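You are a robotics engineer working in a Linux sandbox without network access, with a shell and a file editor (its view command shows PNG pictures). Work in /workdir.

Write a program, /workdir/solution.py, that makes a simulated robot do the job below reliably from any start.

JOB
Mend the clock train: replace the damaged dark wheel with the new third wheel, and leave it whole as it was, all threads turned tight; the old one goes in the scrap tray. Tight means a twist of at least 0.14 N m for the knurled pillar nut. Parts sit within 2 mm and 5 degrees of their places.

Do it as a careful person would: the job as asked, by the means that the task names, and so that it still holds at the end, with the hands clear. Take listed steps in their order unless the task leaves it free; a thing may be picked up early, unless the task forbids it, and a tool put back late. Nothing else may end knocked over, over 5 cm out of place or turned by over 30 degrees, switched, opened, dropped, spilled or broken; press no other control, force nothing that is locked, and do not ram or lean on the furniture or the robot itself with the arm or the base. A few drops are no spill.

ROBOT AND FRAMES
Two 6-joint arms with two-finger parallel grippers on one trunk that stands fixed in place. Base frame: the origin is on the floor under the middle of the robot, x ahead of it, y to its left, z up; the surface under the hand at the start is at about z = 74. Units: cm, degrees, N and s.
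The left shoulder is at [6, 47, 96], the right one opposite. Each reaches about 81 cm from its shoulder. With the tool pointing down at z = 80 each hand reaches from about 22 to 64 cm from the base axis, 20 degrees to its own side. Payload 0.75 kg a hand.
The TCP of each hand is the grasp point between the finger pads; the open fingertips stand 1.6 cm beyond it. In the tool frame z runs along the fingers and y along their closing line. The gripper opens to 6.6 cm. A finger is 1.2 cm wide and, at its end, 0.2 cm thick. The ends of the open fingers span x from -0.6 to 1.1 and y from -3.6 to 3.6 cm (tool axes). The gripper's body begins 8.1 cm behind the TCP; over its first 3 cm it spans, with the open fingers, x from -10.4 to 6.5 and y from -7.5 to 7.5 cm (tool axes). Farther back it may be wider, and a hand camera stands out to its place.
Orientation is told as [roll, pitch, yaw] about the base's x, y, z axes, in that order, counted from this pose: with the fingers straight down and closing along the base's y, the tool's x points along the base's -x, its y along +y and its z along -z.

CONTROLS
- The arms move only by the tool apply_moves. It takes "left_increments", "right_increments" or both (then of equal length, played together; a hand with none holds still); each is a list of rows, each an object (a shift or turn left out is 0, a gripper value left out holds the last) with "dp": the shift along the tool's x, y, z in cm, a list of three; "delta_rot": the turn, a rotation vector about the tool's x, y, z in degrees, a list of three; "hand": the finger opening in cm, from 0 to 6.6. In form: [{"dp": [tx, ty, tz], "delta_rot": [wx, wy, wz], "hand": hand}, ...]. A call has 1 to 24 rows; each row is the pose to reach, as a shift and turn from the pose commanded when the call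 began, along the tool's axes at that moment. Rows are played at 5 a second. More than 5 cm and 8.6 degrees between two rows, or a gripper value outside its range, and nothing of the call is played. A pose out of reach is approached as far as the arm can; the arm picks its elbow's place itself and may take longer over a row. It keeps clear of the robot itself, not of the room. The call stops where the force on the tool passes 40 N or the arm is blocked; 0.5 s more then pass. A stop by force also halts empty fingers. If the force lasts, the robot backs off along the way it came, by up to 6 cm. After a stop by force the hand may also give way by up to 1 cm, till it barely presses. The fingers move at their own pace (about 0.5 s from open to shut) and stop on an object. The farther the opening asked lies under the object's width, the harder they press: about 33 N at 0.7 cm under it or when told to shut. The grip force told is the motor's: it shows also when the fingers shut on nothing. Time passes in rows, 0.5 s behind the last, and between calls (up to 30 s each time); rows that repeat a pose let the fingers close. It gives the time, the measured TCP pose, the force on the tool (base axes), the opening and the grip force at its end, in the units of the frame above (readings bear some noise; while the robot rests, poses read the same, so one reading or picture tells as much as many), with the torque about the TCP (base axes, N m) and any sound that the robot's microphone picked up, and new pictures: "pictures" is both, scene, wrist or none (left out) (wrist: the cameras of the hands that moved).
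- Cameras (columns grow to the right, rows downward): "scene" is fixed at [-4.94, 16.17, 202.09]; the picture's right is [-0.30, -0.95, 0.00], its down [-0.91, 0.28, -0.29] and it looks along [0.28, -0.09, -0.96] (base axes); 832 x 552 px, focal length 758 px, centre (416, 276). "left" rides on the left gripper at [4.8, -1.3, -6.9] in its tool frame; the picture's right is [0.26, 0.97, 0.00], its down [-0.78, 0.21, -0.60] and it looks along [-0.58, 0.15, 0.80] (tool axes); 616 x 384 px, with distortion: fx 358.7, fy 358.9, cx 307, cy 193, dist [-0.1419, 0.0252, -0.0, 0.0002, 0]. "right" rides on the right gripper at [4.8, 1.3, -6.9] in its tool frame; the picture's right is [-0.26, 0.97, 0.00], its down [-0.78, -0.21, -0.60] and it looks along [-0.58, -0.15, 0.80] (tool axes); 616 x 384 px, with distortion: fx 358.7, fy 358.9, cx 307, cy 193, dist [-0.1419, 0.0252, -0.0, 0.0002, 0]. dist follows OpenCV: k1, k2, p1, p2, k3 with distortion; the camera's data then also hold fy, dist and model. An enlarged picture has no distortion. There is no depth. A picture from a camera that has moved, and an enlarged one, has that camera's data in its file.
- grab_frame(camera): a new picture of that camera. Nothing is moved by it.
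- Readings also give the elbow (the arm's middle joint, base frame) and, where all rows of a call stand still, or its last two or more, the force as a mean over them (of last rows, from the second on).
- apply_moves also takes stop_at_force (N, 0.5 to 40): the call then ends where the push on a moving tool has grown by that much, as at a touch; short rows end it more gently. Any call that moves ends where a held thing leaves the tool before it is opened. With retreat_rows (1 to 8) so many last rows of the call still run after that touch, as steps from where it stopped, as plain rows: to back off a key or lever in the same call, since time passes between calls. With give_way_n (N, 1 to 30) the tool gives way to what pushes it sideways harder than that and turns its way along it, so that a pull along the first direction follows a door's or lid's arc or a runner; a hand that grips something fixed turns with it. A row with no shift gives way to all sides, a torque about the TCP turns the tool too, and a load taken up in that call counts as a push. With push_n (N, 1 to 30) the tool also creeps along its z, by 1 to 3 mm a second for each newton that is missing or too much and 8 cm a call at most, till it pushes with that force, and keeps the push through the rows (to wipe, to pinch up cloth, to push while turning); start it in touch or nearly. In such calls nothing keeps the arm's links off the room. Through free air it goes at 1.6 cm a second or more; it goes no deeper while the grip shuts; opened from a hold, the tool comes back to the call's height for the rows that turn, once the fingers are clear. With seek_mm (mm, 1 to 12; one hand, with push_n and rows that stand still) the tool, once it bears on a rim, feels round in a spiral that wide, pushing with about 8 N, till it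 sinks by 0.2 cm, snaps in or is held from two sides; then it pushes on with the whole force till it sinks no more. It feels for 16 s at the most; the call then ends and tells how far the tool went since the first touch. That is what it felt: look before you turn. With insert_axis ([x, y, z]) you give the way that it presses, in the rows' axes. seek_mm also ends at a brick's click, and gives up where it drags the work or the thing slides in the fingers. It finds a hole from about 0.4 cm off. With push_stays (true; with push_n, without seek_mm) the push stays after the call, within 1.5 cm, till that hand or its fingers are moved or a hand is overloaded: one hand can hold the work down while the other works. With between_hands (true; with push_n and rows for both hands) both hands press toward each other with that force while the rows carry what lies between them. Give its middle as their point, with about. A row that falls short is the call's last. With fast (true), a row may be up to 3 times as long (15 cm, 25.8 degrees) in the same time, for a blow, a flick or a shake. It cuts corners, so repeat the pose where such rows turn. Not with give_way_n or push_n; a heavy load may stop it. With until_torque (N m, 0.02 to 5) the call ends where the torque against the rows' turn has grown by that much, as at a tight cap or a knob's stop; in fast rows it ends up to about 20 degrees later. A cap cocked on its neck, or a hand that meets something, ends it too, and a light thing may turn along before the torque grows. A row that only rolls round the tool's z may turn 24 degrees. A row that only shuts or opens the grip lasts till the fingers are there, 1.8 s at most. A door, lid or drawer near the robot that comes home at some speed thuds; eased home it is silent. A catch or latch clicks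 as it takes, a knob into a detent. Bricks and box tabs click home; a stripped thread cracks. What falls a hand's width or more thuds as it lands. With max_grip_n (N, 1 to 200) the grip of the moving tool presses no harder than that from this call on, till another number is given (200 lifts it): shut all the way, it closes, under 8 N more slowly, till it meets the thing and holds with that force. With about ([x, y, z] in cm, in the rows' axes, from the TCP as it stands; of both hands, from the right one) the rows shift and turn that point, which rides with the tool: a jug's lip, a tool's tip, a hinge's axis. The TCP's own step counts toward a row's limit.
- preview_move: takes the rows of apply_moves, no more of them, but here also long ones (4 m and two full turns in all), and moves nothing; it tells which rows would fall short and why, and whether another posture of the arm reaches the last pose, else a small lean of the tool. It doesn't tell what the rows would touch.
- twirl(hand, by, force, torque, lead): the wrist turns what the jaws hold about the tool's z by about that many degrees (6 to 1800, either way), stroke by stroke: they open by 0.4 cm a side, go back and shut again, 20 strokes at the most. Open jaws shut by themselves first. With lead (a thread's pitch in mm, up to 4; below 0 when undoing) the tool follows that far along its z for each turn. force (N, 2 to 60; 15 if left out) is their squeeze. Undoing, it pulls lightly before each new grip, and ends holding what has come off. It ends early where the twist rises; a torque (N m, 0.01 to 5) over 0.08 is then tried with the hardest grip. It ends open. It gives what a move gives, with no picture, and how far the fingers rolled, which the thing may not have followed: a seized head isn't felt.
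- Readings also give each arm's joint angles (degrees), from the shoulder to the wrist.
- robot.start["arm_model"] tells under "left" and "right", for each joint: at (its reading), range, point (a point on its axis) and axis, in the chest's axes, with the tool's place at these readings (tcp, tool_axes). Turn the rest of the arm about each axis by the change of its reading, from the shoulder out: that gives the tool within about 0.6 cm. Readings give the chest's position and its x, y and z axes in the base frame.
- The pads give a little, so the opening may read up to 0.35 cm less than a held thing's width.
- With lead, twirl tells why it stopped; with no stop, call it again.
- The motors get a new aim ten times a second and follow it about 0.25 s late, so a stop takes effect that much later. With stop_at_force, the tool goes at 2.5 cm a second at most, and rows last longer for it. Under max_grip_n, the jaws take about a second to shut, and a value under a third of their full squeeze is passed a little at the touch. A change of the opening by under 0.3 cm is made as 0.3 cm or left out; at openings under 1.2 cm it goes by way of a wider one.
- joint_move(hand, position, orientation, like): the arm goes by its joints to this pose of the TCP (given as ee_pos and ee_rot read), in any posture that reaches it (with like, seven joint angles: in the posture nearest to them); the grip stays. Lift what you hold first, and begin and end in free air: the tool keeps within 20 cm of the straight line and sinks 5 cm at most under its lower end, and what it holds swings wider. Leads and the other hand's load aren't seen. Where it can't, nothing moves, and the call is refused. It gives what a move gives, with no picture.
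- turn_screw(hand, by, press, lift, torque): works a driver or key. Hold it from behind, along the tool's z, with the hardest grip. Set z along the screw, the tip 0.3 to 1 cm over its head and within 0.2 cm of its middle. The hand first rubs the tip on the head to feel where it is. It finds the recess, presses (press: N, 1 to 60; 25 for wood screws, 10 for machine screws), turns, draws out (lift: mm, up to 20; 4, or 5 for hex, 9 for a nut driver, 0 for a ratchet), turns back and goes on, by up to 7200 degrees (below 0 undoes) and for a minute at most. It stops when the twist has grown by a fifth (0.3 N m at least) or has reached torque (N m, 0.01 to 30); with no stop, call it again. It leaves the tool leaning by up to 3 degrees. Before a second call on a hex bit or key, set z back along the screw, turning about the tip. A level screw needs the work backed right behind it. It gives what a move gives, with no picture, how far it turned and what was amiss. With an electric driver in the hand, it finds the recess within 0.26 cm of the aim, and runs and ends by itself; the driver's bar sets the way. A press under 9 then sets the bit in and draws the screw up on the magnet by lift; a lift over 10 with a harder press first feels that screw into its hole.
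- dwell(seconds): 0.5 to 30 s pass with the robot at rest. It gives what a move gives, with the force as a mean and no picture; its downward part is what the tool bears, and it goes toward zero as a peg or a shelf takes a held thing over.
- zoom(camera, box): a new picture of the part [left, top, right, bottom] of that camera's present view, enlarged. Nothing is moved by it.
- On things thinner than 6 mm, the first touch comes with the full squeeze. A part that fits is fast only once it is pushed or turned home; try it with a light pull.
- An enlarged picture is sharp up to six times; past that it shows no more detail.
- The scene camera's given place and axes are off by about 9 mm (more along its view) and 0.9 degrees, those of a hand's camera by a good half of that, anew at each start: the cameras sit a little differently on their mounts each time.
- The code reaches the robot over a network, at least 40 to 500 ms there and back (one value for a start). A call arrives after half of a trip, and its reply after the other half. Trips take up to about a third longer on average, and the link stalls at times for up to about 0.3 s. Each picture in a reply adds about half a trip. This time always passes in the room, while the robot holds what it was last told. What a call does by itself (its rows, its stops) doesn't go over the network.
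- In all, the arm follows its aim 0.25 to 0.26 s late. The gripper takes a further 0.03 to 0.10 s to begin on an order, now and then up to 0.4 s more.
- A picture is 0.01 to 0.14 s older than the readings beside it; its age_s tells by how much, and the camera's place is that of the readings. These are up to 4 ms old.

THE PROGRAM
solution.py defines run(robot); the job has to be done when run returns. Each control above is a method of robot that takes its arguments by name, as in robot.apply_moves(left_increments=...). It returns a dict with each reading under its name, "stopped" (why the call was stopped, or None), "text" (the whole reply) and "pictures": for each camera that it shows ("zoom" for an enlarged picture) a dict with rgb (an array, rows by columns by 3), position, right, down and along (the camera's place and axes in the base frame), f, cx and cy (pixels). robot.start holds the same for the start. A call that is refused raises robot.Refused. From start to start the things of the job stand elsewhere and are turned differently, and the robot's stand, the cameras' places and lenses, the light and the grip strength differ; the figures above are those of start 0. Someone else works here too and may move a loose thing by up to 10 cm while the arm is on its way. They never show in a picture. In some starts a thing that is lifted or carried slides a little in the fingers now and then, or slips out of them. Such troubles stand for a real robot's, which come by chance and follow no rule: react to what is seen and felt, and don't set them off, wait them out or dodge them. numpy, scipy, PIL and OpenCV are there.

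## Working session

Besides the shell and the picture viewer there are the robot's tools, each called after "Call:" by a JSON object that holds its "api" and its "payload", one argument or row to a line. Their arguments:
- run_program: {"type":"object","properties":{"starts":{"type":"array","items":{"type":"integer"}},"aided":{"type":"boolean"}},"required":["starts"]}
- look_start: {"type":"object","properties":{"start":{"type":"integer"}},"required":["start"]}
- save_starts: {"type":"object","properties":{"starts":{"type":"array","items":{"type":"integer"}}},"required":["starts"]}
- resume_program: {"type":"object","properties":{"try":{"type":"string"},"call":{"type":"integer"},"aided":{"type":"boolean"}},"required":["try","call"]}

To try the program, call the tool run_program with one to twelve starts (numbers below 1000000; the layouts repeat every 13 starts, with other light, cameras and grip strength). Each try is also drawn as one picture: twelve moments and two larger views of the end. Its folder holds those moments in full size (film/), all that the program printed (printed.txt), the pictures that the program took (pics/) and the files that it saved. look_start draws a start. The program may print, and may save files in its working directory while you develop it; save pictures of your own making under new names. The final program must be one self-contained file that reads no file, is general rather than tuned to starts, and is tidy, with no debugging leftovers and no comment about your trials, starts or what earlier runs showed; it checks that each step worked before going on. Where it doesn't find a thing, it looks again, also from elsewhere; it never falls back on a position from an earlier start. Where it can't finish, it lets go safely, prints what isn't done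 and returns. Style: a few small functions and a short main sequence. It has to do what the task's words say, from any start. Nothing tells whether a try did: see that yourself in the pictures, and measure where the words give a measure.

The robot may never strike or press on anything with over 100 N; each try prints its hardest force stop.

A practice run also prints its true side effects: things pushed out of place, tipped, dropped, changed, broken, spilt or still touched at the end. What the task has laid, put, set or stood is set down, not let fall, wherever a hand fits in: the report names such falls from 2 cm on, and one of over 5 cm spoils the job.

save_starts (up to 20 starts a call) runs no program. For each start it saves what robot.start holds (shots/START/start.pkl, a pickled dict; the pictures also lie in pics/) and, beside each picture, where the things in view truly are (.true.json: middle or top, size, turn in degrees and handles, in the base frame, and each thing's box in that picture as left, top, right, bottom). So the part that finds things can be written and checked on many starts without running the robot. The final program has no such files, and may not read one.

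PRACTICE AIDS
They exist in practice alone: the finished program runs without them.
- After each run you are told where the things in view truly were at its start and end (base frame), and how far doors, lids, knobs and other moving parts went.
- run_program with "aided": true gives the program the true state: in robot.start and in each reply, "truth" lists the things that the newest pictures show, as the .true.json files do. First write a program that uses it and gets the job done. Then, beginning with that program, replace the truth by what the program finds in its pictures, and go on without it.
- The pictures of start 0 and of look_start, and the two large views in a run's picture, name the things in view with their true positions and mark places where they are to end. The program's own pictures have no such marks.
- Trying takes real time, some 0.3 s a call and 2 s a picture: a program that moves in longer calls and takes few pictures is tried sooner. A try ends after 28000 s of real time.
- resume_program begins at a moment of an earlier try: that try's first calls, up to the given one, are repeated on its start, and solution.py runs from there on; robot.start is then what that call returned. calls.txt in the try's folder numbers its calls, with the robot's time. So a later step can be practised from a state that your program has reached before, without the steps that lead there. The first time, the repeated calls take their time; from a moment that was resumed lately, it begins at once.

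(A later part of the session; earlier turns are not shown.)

```bash
cd /workdir; cat src/80_steps.py
```

```text
# ---------------------------------------------------------------- taking and laying down

def find_near(shop, hand, part, hover):
    """The pose of a loose part as a hand sees it from behind its pose over it, else from either side; or None."""
    place, gap, relief = part.middle(part.pose), part.opening + 2.5, shop.relief(part)
    back = shifted(hover, hover[:3, 2] * [-1, -1, 0] * part.step_back)
    sides = [swung(shifted(hover, -3 * hover[:3, 2]), place, UP * yaw) for yaw in (25, -25)]
    for pose in [back if relief.allows(hand, back, gap) else hover] + [pose for pose in sides if relief.allows(hand, pose, gap)]:
        shop.travel(hand, pose, gap)
        seen = shop.spot(hand.unhidden(shop.look(hand)), part, place, 4)
        if seen is not None:
            return seen
    return None


def approach(shop, hand, part, grasp):
    """Brings the open fingers over a part and looks; gives the grasp as it then is, or None to plan anew."""
    planned = part.pose @ grasp
    hover = shifted(planned, UP * HOVER)
    if part.fitted or part.lodged:
        shop.come_over(hand, part, hover, part.opening)
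        shop.look(hand)
        part.lodged = False
        return grasp
    seen = find_near(shop, hand, part, hover)
    part.pose = shop.search(part) if seen is None else seen
    grasp = min((spun(spin) @ grasp for spin in part.spins), key=lambda g: np.abs(difference(part.pose @ g, planned)).sum())
    miss = difference(part.pose @ grasp, planned)
    near = seen is not None and np.linalg.norm(miss[:3]) < 3 and np.linalg.norm(miss[3:]) < 20
    return grasp if near and shop.relief(part, -.25).workable(hand, part.pose @ grasp, part, HOVER) else None


def close_on(hand, part, grasp):
    """Lowers the fingers round a part and shuts them; tells whether they have it."""
    goal = shifted(part.pose @ grasp, -UP * part.dig * part.fitted)
    hand.line(shifted(goal, UP * 2.5), speed=2, gap=part.opening)
    hand.line(goal, speed=1, free=False)
    hand.settle(goal, across=.12, height=.1, tries=3)
    if part.dig and not part.fitted:
        hand.line(shifted(goal, -UP * part.dig), speed=.2, free=False)
    hand.grip(0)
    if abs(hand.gap - part.width + .07) > .25:
        hand.grip(part.opening)
        hand.line(shifted(goal, UP * HOVER))
        return False
    hand.seize(part, grasp)
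    return True


def take(shop, hand, part, grasp):
    """Lifts a part just clear of its place; tells whether the hand has it."""
    grasp = approach(shop, hand, part, grasp)
    if grasp is None or not close_on(hand, part, grasp):
        return False
    if part.fitted and isinstance(part, Nut):
        unscrew(shop, hand, part)
    else:
        hand.line(shifted(hand.pose, UP * 1.5), speed=.5)
    if part.fitted and isinstance(part, Wheel):
        shop.lift(hand, part.lift - 1.5)
    part.fitted = False
    return True


def sink(hand, goal, heights, push=3.):
    """Goes down toward a pose, height by height, till the tool bears on something; tells whether it did."""
    hand.line(shifted(goal, UP * heights[0]), speed=1, free=False)
    unloaded = hand.force[2]
    for height in heights[1:]:
        hand.line(shifted(goal, UP * height), speed=.3, free=False)
        if hand.force[2] - unloaded > push:
            return True
    return False


def let_go(shop, hand, part, pose, *gaps):
    """Opens the fingers, gap by gap, so that a part that starts to roll comes to rest between them; then lifts them."""
    part.pose, hand.part = pose, None
    hand.relax()
    for gap in gaps:
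        hand.play([hand.aim] * 4, gap)
    shop.lift(hand, HOVER)


def place_is_free(shop, view, part, pose):
    """Whether a view shows the tray, or bare mat, where a part is to lie."""
    place, tray = part.middle(pose), shop.tray
    if tray.holds(place):
        return refine(shop.masked(view, tray), tray.shape, tray.pose, tray.pose, [.3] * 3 + [1] * 3).support > .75
    return view.share(carry(spun(bearing(pose[:3, 0]), (*place[:2], TABLE)), part.footprint), 'mat') > .85


def lay(shop, hand, holds):
    """Sets the held part down on the mat, for one of the holds to take it again; without any, in the tray."""
    part = hand.part
    for last_try in (False, False, True):
        pose, grasp = last_move(shop, hand, holds)
        shop.travel(hand, shifted(pose @ grasp, UP * HOVER))
        if place_is_free(shop, hand.unhidden(shop.look(hand)), part, pose) or last_try:
            break
        shop.review([shop.tray] + shop.loose_parts())
    sink(hand, pose @ grasp, np.r_[.7, .15:-.9:-.25])
    let_go(shop, hand, part, shop.grounded(part, pose, UP), part.width + .6, max(part.opening, 3))
    seen = shop.spot(hand.unhidden(shop.look(hand)), part, part.middle(part.pose), 4)
    part.pose = part.pose if seen is None else seen


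def drag(shop, part, hand, touch, way):
    """Draws a part along the table, with the shut fingertips on its top."""
    seen = find_near(shop, hand, part, shifted(touch, UP * HOVER))
    if seen is not None:
        part.pose, touch = seen, shifted(touch, (part.middle(seen) - part.middle(part.pose)) * [1, 1, 0])
    shop.travel(hand, shifted(touch, UP * HOVER), 0)
    hand.line(shifted(touch, UP * 1.5), speed=1.5)
    hand.settle(shifted(touch, UP * 1.2), across=.12)
    if sink(hand, touch, np.r_[1.2:-1.3:-.25], 4):
        pressing = hand.aim - hand.lag.mean(0)
        path = hand.straight(hand.pose_at(pressing), shifted(hand.pose_at(pressing), way), pressing) or []
        hand.follow([pressing] + path, speed=.4, free=False)
    part.pose = shifted(part.pose, carry(hand.pose - touch, FINGERTIP) * [1, 1, 0])
    shop.lift(hand, HOVER)
    shop.review([part])


def make_room(shop, part):
    """Draws a part that lies too tight to be gripped into the open, or else moves the nearest nut out of its way."""
    move = None if isinstance(part, Wheel) else drag_move(shop, part)
    if move:
        return drag(shop, part, *move)
    outline = carry(part.pose, part.footprint)
    nuts = [(np.linalg.norm(outline - nut.middle(nut.pose), axis=1).min(), nut) for nut in shop.loose_parts()
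            if isinstance(nut, Nut) and not isinstance(part, Nut)]
    distance, nut = min(nuts, key=lambda each: each[0], default=(np.inf, None))
    if distance > 6:
        raise Failed(f'the {part.name} lies out of reach')
    return bring(shop, nut, fitting_holds(shop, nut))


def straighten(shop, wheel):
    """Takes a wheel that leans in its hole by the top, and sets it upright."""
    holds = [(0, hand, lean, 5.1) for hand in shop.hands for lean in (0, 15, 30)]
    hold, grasp = next(grasps(shop.relief(wheel), wheel, wheel.pose, holds, wheel.spins), (None, None))
    if hold and close_on(hold[1], wheel, approach(shop, hold[1], wheel, grasp)):
        hold[1].line(wheel.seat @ inverse(hold[1].hold), speed=.3, free=False)
        let_go(shop, hold[1], wheel, wheel.seat, wheel.opening)


def check_train(shop):
    """While the bridge is off, looks at the wheels in the movement and straightens those that were knocked askew."""
    fitted = [part for part in shop.parts if part.fitted]
    for _ in range(5) if all(isinstance(part, Wheel) for part in fitted) else ():
        view = shop.close_up(shop.overview(), carry(shop.movement.pose, UP * BRIDGE_SEAT))
        wheel, pose = min(((wheel, wheel.standing_pose(view)) for wheel in fitted), key=lambda each: each[1][2, 2])
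        if angle(pose[:3, 2], UP) < 3.5:
            return
        wheel.pose = pose
        straighten(shop, wheel)
        wheel.pose = wheel.seat


def bring(shop, part, next_holds):
    """Lays a part on the mat so that one of the next holds can take it; without any, in the tray."""
    for _ in range(6):
        if part.fitted:
            check_train(shop)
        move = first_move(shop, part, (fitting_holds if part.fitted else all_holds)(shop, part), next_holds)
        if move is None and part.fitted:
            raise Failed(f'there is no place to lay the {part.name}')
        if move is None:
            make_room(shop, part)
        elif take(shop, move[0], part, move[1]):
            hand, grasp, pose = move
            shop.travel(hand, shifted(pose @ grasp, UP * HOVER))
            hand.gauge(shop.look(hand))
            return lay(shop, hand, next_holds)
    raise Failed(f'the {part.name} could not be picked up')


def fetch(shop, part):
    """Takes a loose part in a hold in which it can be fitted, if need be after laying it elsewhere; gives the hand."""
    holds = fitting_holds(shop, part)
    for _ in range(7):
        options = (option for spare in SPARES[1:] for option in grasps(shop.relief(part, spare), part, part.pose, holds, part.spins))
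        hold, grasp = next(options, (None, None))
        if hold is None:
            bring(shop, part, holds)
        elif take(shop, hold[1], part, grasp):
            shop.lift(hold[1], HOVER - 1.5)
            hold[1].gauge(shop.look(hold[1]))
            return hold[1]
    raise Failed(f'the {part.name} could not be picked up')


# ---------------------------------------------------------------- fitting

PECKS = [(0, 0), (0, 0), (.12, 0), (-.12, 0), (0, .12), (0, -.12), (.22, .1), (-.22, -.1), (.22, -.1), (-.22, .1)]


def line_up(shop, hand, seat, across):
    """Brings the held part just over a seat, after a last look; gives the tool's pose with the part on it."""
    part = hand.part
    hand.line(shifted(seat, UP * (part.entry + .7)) @ inverse(hand.hold), speed=1.5)
    hand.gauge(shop.look(hand))
    goal = seat @ inverse(hand.hold)
    hand.settle(shifted(goal, UP * (part.entry + .45)), hand.hold[:3, 3], across, height=.2, twist=part.twist)
    return goal


def peck(shop, hand, seat):
    """Sinks the held part toward a seat; gives how high over the seat it comes to bear."""
    sink(hand, line_up(shop, hand, seat, .05), np.arange(hand.part.entry + .2, -.25, -.22), 4)
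    return (hand.pose @ hand.hold - seat)[2, 3]


def find_holes(shop, hand, seat):
    """Lowers the held wheel or bridge, here and there, till it goes in; tells whether it did.

    The camera tells little of how far off the part is. The first touch beside the hole makes up for that.
    """
    part = hand.part
    ways = np.array([heading(yaw_of(hand.pose) + quarter) for quarter in (0, 90)])
    for count, offset in enumerate(PECKS):
        rise = peck(shop, hand, shifted(seat, offset @ ways))
        if rise < .3:
            return True
        if count == 0 and abs(rise - part.entry) < .35:
            sight_line = hand.pose[:3, :3] @ (hand.hold - hand.mount)[:3, 3]
            seat = shifted(seat, sight_line * (rise - part.entry) / sight_line[2])
        hand.line(shifted(hand.pose, UP * (part.entry + .5 - rise)), speed=.5, free=False)
    return False


def find_stud(shop, hand, seat):
    """Feels the held nut onto its stud; tells whether it seems to sit there. The arm yields outward as it presses."""
    nut, inward = hand.part, unit((hand.chain.shoulder - seat[:3, 3]) * [1, 1, 0])
    goal = line_up(shop, hand, shifted(seat, .15 * inward), .08)
    hand.line(shifted(goal, UP * (nut.entry + .1)), speed=.3, free=False)
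    hand.play([hand.aim] * 2, push_n=5, seek_mm=4, insert_axis=(-hand.reading[2, :3]).tolist())
    miss = (hand.pose @ hand.hold - seat)[:3, 3]
    return np.linalg.norm(miss[:2]) < .55 and -.35 < miss[2] < nut.entry


def insert(shop, hand):
    """Lowers the held part till it is in its hole or on its studs, and keeps hold of it; tells whether it went in."""
    part = hand.part
    goal = next(seat_poses(shop.relief(part, -.25), hand, part, hand.hold), (None, None))[1]
    if goal is None:
        return False
    seat, aside = goal @ hand.hold, part.sidestep * shop.movement.pose[:3, 0]
    shop.come_over(hand, part, shifted(goal, aside + UP * part.lift))
    hand.gauge(shop.look(hand))
    hand.line(shifted(seat, aside + UP * (part.entry + 1.2)) @ inverse(hand.hold), speed=1.5)
    if (find_stud if isinstance(part, Nut) else find_holes)(shop, hand, seat):
        return True
    shop.lift(hand, part.lift - (hand.pose @ hand.hold - seat)[2, 3])
    return False


def fit(shop, part):
    """Fetches a loose part and puts it in its place; a nut is turned tight."""
    if part.lodged:
        bring(shop, part, fitting_holds(shop, part))
    for _ in range(3):
        check_train(shop)
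        hand = fetch(shop, part)
        if insert(shop, hand) and (not isinstance(part, Nut) or screw_on(shop, hand, part)):
            let_go(shop, hand, part, part.seat, part.opening)
            part.fitted = True
            return
        lay(shop, hand, fitting_holds(shop, part))
    raise Failed(f'the {part.name} does not go into its place')


# ---------------------------------------------------------------- threads

class Wrench:
    """A hand that turns a nut on its stud, stroke by stroke."""
    EASY_GRIP = 1.7

    def __init__(self, shop, hand, nut):
        self.shop, self.hand, self.nut, self.misses = shop, hand, nut, 0
        self.lean = min(nut.leans, key=lambda lean: abs(lean - angle(hand.pose[:3, 2], -UP)))
        self.ends = sweep(shop.relief(nut), hand, nut, self.lean)
        hand.part, nut.fitted, nut.undone = None, True, np.clip(nut.undone, 0, nut.TURNS)

    @property
    def spin(self):
        return self.ends[0] + (yaw_of(inverse(self.nut.seat) @ self.hand.pose) - self.ends[0] + 15) % 360 - 15

    def pose(self, spin):
        return self.nut.seated @ self.nut.grasp(spin, self.lean)

    def offset(self):
        """How far the pads are off their place on the nut, in the tool's frame."""
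        return carry(inverse(self.pose(self.spin)) @ self.hand.pose, FINGERTIP) - FINGERTIP

    def grips(self):
        return abs(self.hand.gap - self.nut.width) < .4

    def swing(self, start, by, climb, gap, pace=None, **options):
        """Sets the fingers to a gap, then turns a pose round the stud as it climbs; tells whether it got there."""
        hand, path = self.hand, [self.hand.joints]
        for share in np.linspace(0, 1, int(abs(by) / (pace or (12 if self.lean else 23))) + 2)[1:]:
            pose = shifted(swung(start, self.nut.seat[:3, 3], UP * by * share), UP * climb * share)
            path.append(hand.joints_for(pose, path[-1]))
            if path[-1] is None:
                raise Failed(f'the {self.nut.name} is out of reach')
        aims = hand.aims_along(path, 1.5)
        return hand.play([hand.aim] + aims + aims[-1:], gap, fast=True, **options)

    def set_on(self, spin):
        self.hand.settle(self.pose(spin), across=.2, height=.2, twist=3, tries=4)
        if np.linalg.norm(self.offset()) > .45:
            self.start_over()

    def start_over(self):
        """Lifts the fingers clear of a nut that they have missed, looks, and lowers them round it again."""
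        self.misses += 1
        if self.misses > 2:
            raise Lost(f'the fingers get no hold on the {self.nut.name}')
        hand, spin = self.hand, np.clip(self.spin, *self.ends)
        hand.line(shifted(hand.pose, UP * 2), speed=1, free=False)
        hand.line(shifted(self.pose(spin), UP * 2.2), speed=1, free=False, gap=self.nut.opening)
        self.shop.look(hand)
        hand.line(self.pose(spin), speed=1, free=False)
        self.set_on(spin)

    def go_back(self, spin):
        """Swings the open fingers to a spin."""
        self.swing(self.pose(self.spin), spin - self.spin, 0, self.nut.opening)
        self.set_on(spin)

    def stroke(self, spin, gap=0, press=0., **options):
        """Grips the nut and turns it to a spin, following its thread; tells whether it got there.

        The pads may roll off a nut that resists. They are then set round it again.
        """
        hand, nut, first = self.hand, self.nut, self.spin
        start = shifted(self.pose(first) @ frame(position=self.offset() * [1, 0, 1]), -UP * press)
        done = self.swing(start, spin - first, (spin - first) / 360 * nut.PITCH, gap, **options)
        if not self.grips():
            self.start_over()
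            return False
        self.misses, nut.undone = 0, nut.undone + (self.spin - first) / 360
        hand.feel(FINGERTIP, nut.middle(nut.seated))
        return done

    def comes_off(self):
        """Pulls at the nut, if it is gripped. If that lifts it off its stud, it is in the hand from then on."""
        hand, nut, start = self.hand, self.nut, self.hand.pose
        for pull in (.8, 1.4, 2) if self.grips() else ():
            hand.line(shifted(start, UP * pull), speed=.7, free=False)
            risen = carry(hand.pose - start, FINGERTIP)[2]
            if not self.grips():
                self.start_over()
                return False
            if hand.force[2] < -9:
                break
            if risen > .5:
                nut.fitted, nut.undone, nut.pose = False, nut.TURNS, shifted(nut.seated, UP * risen)
                hand.seize(nut, nut.grasp(self.spin, self.lean))
                return True
        hand.line(start, free=False)
        return False

    def run_down(self):
        """Turns the nut down with an easy grip till it meets the bridge."""
        for _ in range(int(10 * 360 / np.ptp(self.ends))):
            self.go_back(self.ends[1])
            free = self.stroke(self.ends[0], self.EASY_GRIP, until_torque=.1)
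            if self.nut.undone < (-1.5 if free else .5):
                return

    def tighten(self, twist):
        """Turns on slowly with the full grip; tells whether the twist came up so far before the pads slipped."""
        self.go_back(min(self.spin + 40, self.ends[1]))
        return not self.stroke(self.spin - 40, pace=2.5, until_torque=twist) and self.grips()


def unscrew(shop, hand, nut):
    """Undoes the gripped nut till a pull lifts it off its stud, and keeps hold of it."""
    wrench = Wrench(shop, hand, nut)
    hand.feel(FINGERTIP, nut.middle(nut.seated))
    if wrench.ends[1] - wrench.spin > 120:
        wrench.stroke(wrench.spin + 80)
    for _ in range(int(13 * 360 / np.ptp(wrench.ends))):
        wrench.stroke(wrench.ends[1])
        if nut.undone > nut.TURNS - .1 and wrench.comes_off():
            return
        wrench.go_back(wrench.ends[0])
    raise Failed(f'the {nut.name} does not come off')


def screw_on(shop, hand, nut):
    """Turns the nut, which rests on its stud, down and tight. If its thread does not take, it stays in the hand."""
    wrench = Wrench(shop, hand, nut)
    wrench.stroke(min(wrench.spin + 40, wrench.ends[1]), press=.2)
    wrench.stroke(wrench.ends[0], press=.2)
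    if wrench.comes_off():
        return False
    for twist in [np.clip(.009 * hand.squeeze, .17, .24)] + [.15] * 4:
        wrench.run_down()
        if wrench.tighten(twist):
            return True
    print(f'The {nut.name} is turned as far as the pads hold, but its twist is not confirmed.')
    return True
```

```bash
cd /workdir; cat src/10_geom.py src/20_vision.py
```

```text
"""Mends the clock train: changes the damaged third wheel for the new one.

Units are cm, degrees and N. Poses are 4 x 4 matrices. The hands find their true place by fitting the
outlines of the movement, of their own fingers and of the part that they hold to their camera's picture.
"""
import contextlib
import copy
import functools

import cv2
import numpy as np
from scipy.optimize import least_squares
from scipy.spatial.transform import Rotation

UP = np.array([0., 0., 1.])
TOOL_DOWN = np.diag([-1., 1., -1.])


class Failed(Exception):
    """A step did not work."""


class Lost(Failed):
    """A part left the fingers."""


# ---------------------------------------------------------------- geometry

def frame(rotation=np.eye(3), position=(0, 0, 0)):
    pose = np.eye(4)
    pose[:3, :3], pose[:3, 3] = rotation, position
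    return pose


def turn(vector):
    return Rotation.from_rotvec(vector, degrees=True).as_matrix()


def turn_of(rotation):
    return Rotation.from_matrix(rotation).as_rotvec(degrees=True)


def inverse(pose):
    return frame(pose[:3, :3].T, -pose[:3, :3].T @ pose[:3, 3])


def carry(pose, points):
    """Where points of a frame are when it has a pose, or each of several."""
    moved = np.asarray(points, float) @ np.swapaxes(pose[..., :3, :3], -1, -2)
    return moved + (pose[:, None, :3, 3] if pose.ndim == 3 else pose[:3, 3])


def unit(vector):
    return np.asarray(vector, float) / np.linalg.norm(vector, axis=-1, keepdims=True)


def heading(degrees):
    return np.array([np.cos(np.radians(degrees)), np.sin(np.radians(degrees)), 0.])


def bearing(vector):
    return np.degrees(np.arctan2(vector[1], vector[0]))


def wrap(degrees):
    return (degrees + 180) % 360 - 180


def angle(a, b):
    return np.degrees(np.arccos(np.clip(unit(a) @ unit(b), -1, 1)))


def shifted(pose, shift):
    return frame(pose[:3, :3], pose[:3, 3] + shift)


def nudged(pose, change):
    """The pose shifted by change[:3] and turned about its own origin by change[3:6]."""
    return frame(turn(change[3:6]) @ pose[:3, :3], pose[:3, 3] + change[:3])


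def swung(pose, point, vector):
    """The pose turned about a point."""
    return frame(turn(vector), point - turn(vector) @ point) @ pose


def difference(goal, pose):
    """The change that nudges the pose to the goal."""
    return np.r_[goal[:3, 3] - pose[:3, 3], turn_of(goal[:3, :3] @ pose[:3, :3].T)]


def spun(degrees, position=(0, 0, 0)):
    return frame(turn(UP * degrees), position)


def tool_pose(position, yaw, lean, point=(0, 0, 0)):
    """A point of the tool is at the position, the closing line is level, and the fingers lean toward the yaw."""
    rotation = turn(UP * yaw) @ turn([0, -lean, 0]) @ TOOL_DOWN
    return frame(rotation, position - rotation @ point)


def yaw_of(pose):
    return bearing(pose[:3, 1]) - 90


def ramp(value, low, high):
    return np.clip((value - low) / (high - low), 0, 1)


# ---------------------------------------------------------------- pictures and outline fitting

class View:
    """A picture without distortion, its camera's pose, and a mask of the pixels that count."""

    def __init__(self, picture, gains=1):
        self.rgb = (picture['rgb'] * gains).astype(np.float32)
        self.valid = np.ones(self.rgb.shape[:2], np.uint8)
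        self.f = float(picture['f'])
        self.centre = np.array([picture['cx'], picture['cy']]) - .5
        axes = np.c_[picture['right'], picture['down'], picture['along']]
        self.pose = frame(Rotation.from_matrix(axes).as_matrix(), picture['position'])
        self.contrasts = {}
        if 'dist' in picture:
            self.straighten(picture)

    def straighten(self, picture):
        lens = np.array([[self.f, 0, self.centre[0]], [0, picture['fy'], self.centre[1]], [0, 0, 1]])
        margin = np.array([40, 24])
        self.centre = self.centre + margin
        plain = np.array([[self.f, 0, self.centre[0]], [0, self.f, self.centre[1]], [0, 0, 1]])
        size = tuple(int(n) for n in self.rgb.shape[1::-1] + 2 * margin)
        maps = cv2.initUndistortRectifyMap(lens, np.array(picture['dist'], float), None, plain, size, cv2.CV_32FC1)
        self.rgb = cv2.remap(self.rgb, *maps, cv2.INTER_CUBIC, borderMode=cv2.BORDER_REPLICATE).clip(0, 255)
        self.valid = cv2.remap(self.valid, *maps, cv2.INTER_NEAREST)

    def balance(self):
        """Gives the cutting mat, the greenest thing on the table, its usual tint; tells the colour gains for that."""
        pixels = self.project(lattice((22, -30, TABLE), (62, 30, TABLE), .7))
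        colours = sample(cv2.blur(self.rgb, (3, 3)), pixels)[sample(self.valid, pixels) > 0] + 1
        warmth = colours[:, 0] / colours[:, 1] + (colours[:, 1] < 35)
        mat = np.median(colours[warmth < 1.13 * np.percentile(warmth, 5)], 0)
        gains = np.clip(np.array([.79, 1, .86]) * mat[1] / mat, .75, 1.25)
        self.rgb *= gains
        return gains

    def pixels(self, points):
        """Where points given in the camera's frame appear."""
        return points[..., :2] / np.maximum(points[..., 2:], .5) * self.f + self.centre

    def ray(self, pixel):
        return self.pose[:3, :3] @ np.r_[(np.asarray(pixel) - self.centre) / self.f, 1]

    def project(self, points):
        """Where points of the room appear."""
        return self.pixels(carry(inverse(self.pose), points))

    def without(self, *shapes):
        """The same view, less what shapes in the room cover."""
        view = copy.copy(self)
        view.valid, view.contrasts = self.valid.copy(), {}
        for _, corners in (solid for shape in shapes for solid in shape.solids):
            if carry(inverse(self.pose), corners)[:, 2].max() > 1:
                paint(view.valid, self.project(corners), 2, 0)
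        return view

    def share(self, points, material):
        """How much the visible ones of some points in the room look like a material, on average."""
        pixels = self.project(points)
        seen = sample(self.valid, pixels)
        return np.sum(likeness(sample(self.rgb, pixels), material) * seen) / max(seen.sum(), 1)

    def colour(self, points):
        """The usual colour at some points in the room."""
        return np.median(sample(self.rgb, self.project(points)), 0)

    def gleam(self, points):
        """How far some points in the room stand out in blue, as a steel arbor does from brass and mat: -1 to 1."""
        scale = self.f / np.linalg.norm(np.reshape(points, (-1, 3))[0] - self.pose[:3, 3])
        fine, coarse = (cv2.GaussianBlur(self.rgb[..., 2], (0, 0), size * scale) for size in (.1, .5))
        return sample(np.tanh((fine - coarse) / 40) * self.valid, self.project(points))

    def contrast(self, material, step):
        """For eight directions, how far the material ends at each pixel of the picture thinned by step."""
        if (material, step) not in self.contrasts:
            like = cv2.blur(likeness(self.rgb, material).astype(np.float32), (step, step))[::step, ::step]
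            both = np.dstack([like, self.valid[::step, ::step]])
            sides = np.array([cv2.warpAffine(both, np.c_[np.eye(2), 1.3 * heading(45 * k)[:2]], like.shape[::-1])
                              for k in range(8)])
            inner, outer = sides, np.roll(sides, 4, 0)
            self.contrasts[material, step] = (inner[..., 0] - outer[..., 0]) * inner[..., 1] * outer[..., 1]
        return self.contrasts[material, step]


def sample(image, pixels):
    """The image's values at an array of pixel places; 0 outside it."""
    flat = pixels.reshape(-1, 2).astype(np.float32)
    grid = np.resize(flat, (len(flat) // 1000 + 1, 1000, 2))
    values = cv2.remap(image, grid, None, cv2.INTER_LINEAR)
    return values.reshape(-1, *image.shape[2:])[:len(flat)].reshape(pixels.shape[:-1] + image.shape[2:])


def likeness(rgb, material):
    """How much each colour looks like the material, from 0 to 1. A material may also be a colour's three numbers."""
    if material.startswith('no '):
        return 1 - likeness(rgb, material[3:])
    if material[0].isdigit():
        return ramp(np.linalg.norm(np.log((rgb + 20) / (np.array(material.split(), float) + 20)), axis=-1), .5, .12)
    red, green, blue = np.moveaxis(np.log(rgb + 4), -1, 0)
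    warm, yellow, light = red - green - .03, green - blue - .04, rgb.max(-1)
    tint = np.hypot(warm, yellow)
    if material == 'mat':
        return ramp(warm, -.06, -.16)
    if material == 'wood':
        return ramp(warm, -.1, .05)
    if material == 'red':
        return ramp(warm, .45, .65) * ramp(yellow, .45, .3)
    if material == 'brass':
        glare = ramp(light, 195, 225) * ramp(warm, .17, .1) * ramp(yellow, .13, .22)
        return np.maximum(ramp(yellow, .36, .55) * ramp(light, 35, 60), glare)
    if material == 'bright':
        return np.maximum(likeness(rgb, 'brass'), ramp(rgb[..., :2].min(-1), 200, 230))
    if material == 'dark':
        return ramp(warm, -.02, .08) * ramp(warm, .65, .45) * ramp(light, 150, 110)
    if material == 'paper':
        return ramp(tint, .3, .16) * ramp(light, 120, 150)
    if material == 'steel':
        return ramp(tint, .3, .16) * ramp(warm, -.17, -.09) * ramp(light, 55, 95)
    if material == 'arbor':
        return ramp(warm, -.19, -.09) * ramp(warm, .6, .4) * ramp(yellow, .26, .14) * ramp(light, 40, 60)
    return ramp(tint, .22, .12) * ramp(light, 125, 85)


class Shape:
    """Convex solids, each a material and its corners. A solid hides those before it in the list.

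    One with the material None only hides.
    """

    def __init__(self, solids):
        self.solids = solids
        self.points = np.vstack([corners for _, corners in solids])
        self.ends = np.cumsum([0] + [len(corners) for _, corners in solids])

    def __add__(self, other):
        return Shape(self.solids + other.solids)

    def moved(self, pose):
        return Shape([(material, carry(pose, corners)) for material, corners in self.solids])


def paint(mask, pixels, margin, value):
    hull = cv2.convexHull(pixels.clip(-5000, 5000).round().astype(np.int32))
    cv2.fillConvexPoly(mask, hull, value)
    if margin:
        cv2.polylines(mask, [hull], True, value, 2 * margin)


class Outline:
    """Probes along the visible outline of a shape whose corners appear at the given pixels."""

    def __init__(self, valid, shape, pixels, spacing=4):
        free = valid.copy()
        rows, self.materials = [np.zeros((0, 4))], [material for material, _ in shape.solids]
        for index in reversed(range(len(shape.solids))):
            own = pixels[shape.ends[index]:shape.ends[index + 1]]
            if self.materials[index]:
                rows.append(self.probes(own, shape.ends[index], index, free, spacing))
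            paint(free, own, int(spacing > 3) * 2, 0)
        rows = np.vstack(rows)
        self.first, self.second, self.solid = rows[:, :3].astype(int).T
        self.share = rows[:, 3:]
        along = pixels[self.second] - pixels[self.first]
        self.along = along / np.linalg.norm(along, axis=1, keepdims=True)
        self.normal = self.along[:, ::-1] * [1, -1]

    @staticmethod
    def probes(own, offset, index, free, spacing):
        first = cv2.convexHull(own.astype(np.float32), returnPoints=False)[:, 0]
        second = np.roll(first, -1)
        run = np.r_[0, np.cumsum(np.linalg.norm(own[second] - own[first], axis=1))]
        steps = np.linspace(0, run[-1], int(np.clip(run[-1] / spacing, 16, 1500)), endpoint=False)
        side = np.searchsorted(run, steps, 'right').clip(1, len(first)) - 1
        share = (steps - run[side]) / np.maximum(np.diff(run)[side], 1e-9)
        at = own[first[side]] + share[:, None] * (own[second[side]] - own[first[side]])
        rows = np.c_[first[side] + offset, second[side] + offset, np.full(len(side), index), share]
        return rows[sample(free, at) > 0]

    def at(self, pixels):
        return pixels[self.first] * (1 - self.share) + pixels[self.second] * self.share

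    def likeness(self, colours):
        """For colours in rows, one row a probe: their likeness to that probe's material."""
        result = np.zeros(colours.shape[:-1])
        for index in np.unique(self.solid):
            result[self.solid == index] = likeness(colours[self.solid == index], self.materials[index])
        return result


def find_edges(view, outline, pixels, reach):
    """For each probe, the best edge within reach along its normal, and how sure it is.

    Colours are averaged along the edge in favour of the material, so that a row of teeth reads as its tips.
    """
    at = outline.at(pixels)
    steps = np.arange(-reach - 3, reach + 4)
    line = at[:, None] + steps[:, None] * outline.normal[:, None]
    strip = sample(view.rgb, line[:, :, None] + np.arange(-4.5, 5, 1.5)[:, None] * outline.along[:, None, None])
    weights = (outline.likeness(strip) ** 2 + .03) * [.2, .3, .6, 1, .6, .3, .2]
    colours = np.sum(strip * weights[..., None], 2) / weights.sum(2)[..., None]
    like = outline.likeness(colours)
    slope = np.linalg.norm(colours[:, 2:] - colours[:, :-2], axis=2) / (colours[:, 1:-1].max(2) + 60)
    inner, outer = np.maximum(like[:, :-6], like[:, 1:-5]), np.minimum(like[:, 6:], like[:, 5:-1])
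    peak = (slope[:, 2:-2] >= slope[:, 1:-3]) & (slope[:, 2:-2] >= slope[:, 3:-1])
    score = np.minimum(slope[:, 2:-2], .4) * peak * (inner - outer).clip(0) * sample(view.valid, line[:, 6:])
    best = np.argmax(score * (1 - .5 * (steps[3:-3] / reach) ** 2), 1)
    row = np.arange(len(at))
    before, here, after = (slope[row, best + k] for k in (1, 2, 3))
    fine = ((before - after) / np.minimum(2 * (before + after - 2 * here), -1e-6)).clip(-.5, .5)
    return at + (best - reach + fine)[:, None] * outline.normal, ramp(score[row, best], .01, .08)


class Fit:
    """Fits parameters to outlines. Each term is (view, shape, its corners in the camera's frame by parameters).

    spread is how far each parameter may lie from 0. After the fit, support is the share of the outline
    that lies on edges, count their number and doubt the parameters' covariance.
    """

    def __init__(self, terms, spread, start=None, reaches=(10, 6, 3, 3)):
        self.terms, self.spread = terms, np.asarray(spread, float)
        self.x = np.zeros(len(spread)) if start is None else np.array(start, float)
        for reach in reaches:
            self.matches = [self.match(term, reach) for term in terms]
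            self.solve(max(.7, reach / 5))
        sure = np.concatenate([sure for _, _, sure in self.matches])
        self.count = float(np.sum(sure * (np.abs(self.misses(self.x)) < 1.5)))
        self.support = self.count / max(len(sure), 1)
        self.merit = self.count * self.support

    def match(self, term, reach):
        view, shape, corners = term
        pixels = view.pixels(corners(self.x))
        outline = Outline(cv2.erode(view.valid, np.ones((5, 5), np.uint8), borderValue=0), shape, pixels)
        return (outline, *find_edges(view, outline, pixels, reach))

    def misses(self, x):
        return np.concatenate([np.sum((outline.at(view.pixels(corners(x))) - edges) * outline.normal, 1)
                               for (view, _, corners), (outline, edges, _) in zip(self.terms, self.matches)])

    def solve(self, tolerance):
        sure = np.concatenate([sure for _, _, sure in self.matches])
        prior, misses = np.diag(self.spread ** -2), self.misses(self.x)
        slopes = np.array([(self.misses(self.x + step) - misses) / 1e-4 for step in np.eye(len(self.x)) * 1e-4]).T
        for _ in range(6):
            weighted = slopes.T * (.15 * sure / (1 + (misses / tolerance) ** 2) / tolerance ** 2)
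            self.doubt = np.linalg.inv(weighted @ slopes + prior)
            self.x = self.x - self.doubt @ (weighted @ misses + prior @ self.x)
            misses = self.misses(self.x)


def best_slide(view, shape, pixels, reach, step):
    """The slide across the picture that lays a shape's outline best on its materials' borders, and its score."""
    outline = Outline(np.ones_like(view.valid), shape, pixels, spacing=2 * step)
    span = int(reach / step)
    score = np.zeros((2 * span + 1, 2 * span + 1), np.float32)
    ways = np.round(bearing(outline.normal.T) / 45).astype(int) % 8
    for (x, y), way, solid in zip((outline.at(pixels) / step).round().astype(int) - span, ways, outline.solid):
        patch = view.contrast(outline.materials[solid], step)[way, max(y, 0):y + 2 * span + 1, max(x, 0):x + 2 * span + 1]
        score[max(-y, 0):, max(-x, 0):][:len(patch), :patch.shape[1]] += patch
    score = cv2.GaussianBlur(score, (3, 3), .7) / (len(ways) + 10)
    return (np.array(np.unravel_index(score.argmax(), score.shape)[::-1]) - span) * step, score.max()


def as_seen(shape_from, pose, eye):
    """A thing's shape as it looks from a point. shape_from takes that point and the way up, in the thing's frame."""
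    return shape_from(carry(inverse(pose), eye), pose[2, :3])


def slide_along_table(view, shape_from, pose, reach):
    """Slides a thing by up to reach cm to where the view shows it best: its score, and its pose there."""
    shape = as_seen(shape_from, pose, view.pose[:3, 3]).moved(pose)
    middle = shape.points.mean(0)
    scale = view.f / max(carry(inverse(view.pose), middle)[2], 5)
    slide, score = best_slide(view, shape, view.project(shape.points), reach * scale, int(.17 * scale + .5) or 1)
    ray = view.ray(view.project(middle) + slide)
    return score, shifted(pose, view.pose[:3, 3] + ray * (middle[2] - view.pose[2, 3]) / ray[2] - middle)


def refine(view, shape_from, pose, pivot, spread, reaches=(8, 5, 3, 3)):
    """Fits a thing's pose, which may change by spread along and about the axes of the pose pivot."""
    shape = as_seen(shape_from, pose, view.pose[:3, 3])
    before, after = inverse(view.pose) @ pivot, inverse(pivot) @ pose
    points = carry(after, shape.points)
    fit = Fit([(view, shape, lambda x: carry(before @ nudged(np.eye(4), x), points))], spread, reaches=reaches)
    fit.pose = pivot @ nudged(np.eye(4), fit.x) @ after
    return fit


def between_pads(view, shape_from, pose, tool, tilts):
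    """The pose of a held thing, which may have slid and tilted between the pads, or None."""
    pads = tool @ frame(position=FINGERTIP - UP * .4)
    starts = [shifted(swung(pose, pads[:3, 3], pads[:3, 1] * tilt), pads[:3, 0] * slide)
              for tilt in tilts for slide in (0, -.5, .5)]
    fits = [refine(view, shape_from, start, pads, [.3, .05, .3, 1.2, 8, 1.2], (14, 9, 5, 3, 3)) for start in starts]
    fit = max(fits, key=lambda each: each.merit)
    return fit.pose if fit.merit > 15 else None


def candidates(view, shape_from, guesses, reach):
    """The guessed poses, each slid to its best place, the likeliest first."""
    slid = [slide_along_table(view, shape_from, pose, reach) for pose in guesses]
    return [pose for _, pose in sorted(slid, key=lambda each: -each[0])]


def locate(view, shape_from, guesses, reach, spread):
    """The best fit of a thing within reach of a guessed pose. The guesses are listed rest by rest, the usual first."""
    middle = shape_from(UP * 50, UP).points.mean(0)
    fits = [(refine(view, shape_from, pose, frame(position=carry(pose, middle)), spread, (12, 8, 5, 3, 3)), rank)
            for rank, poses in enumerate(guesses) for pose in candidates(view, shape_from, poses, reach)[:4 if rank == 0 else 2]]
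    return max(fits, key=lambda each: each[0].merit * (.75 if each[1] else 1))[0]
```

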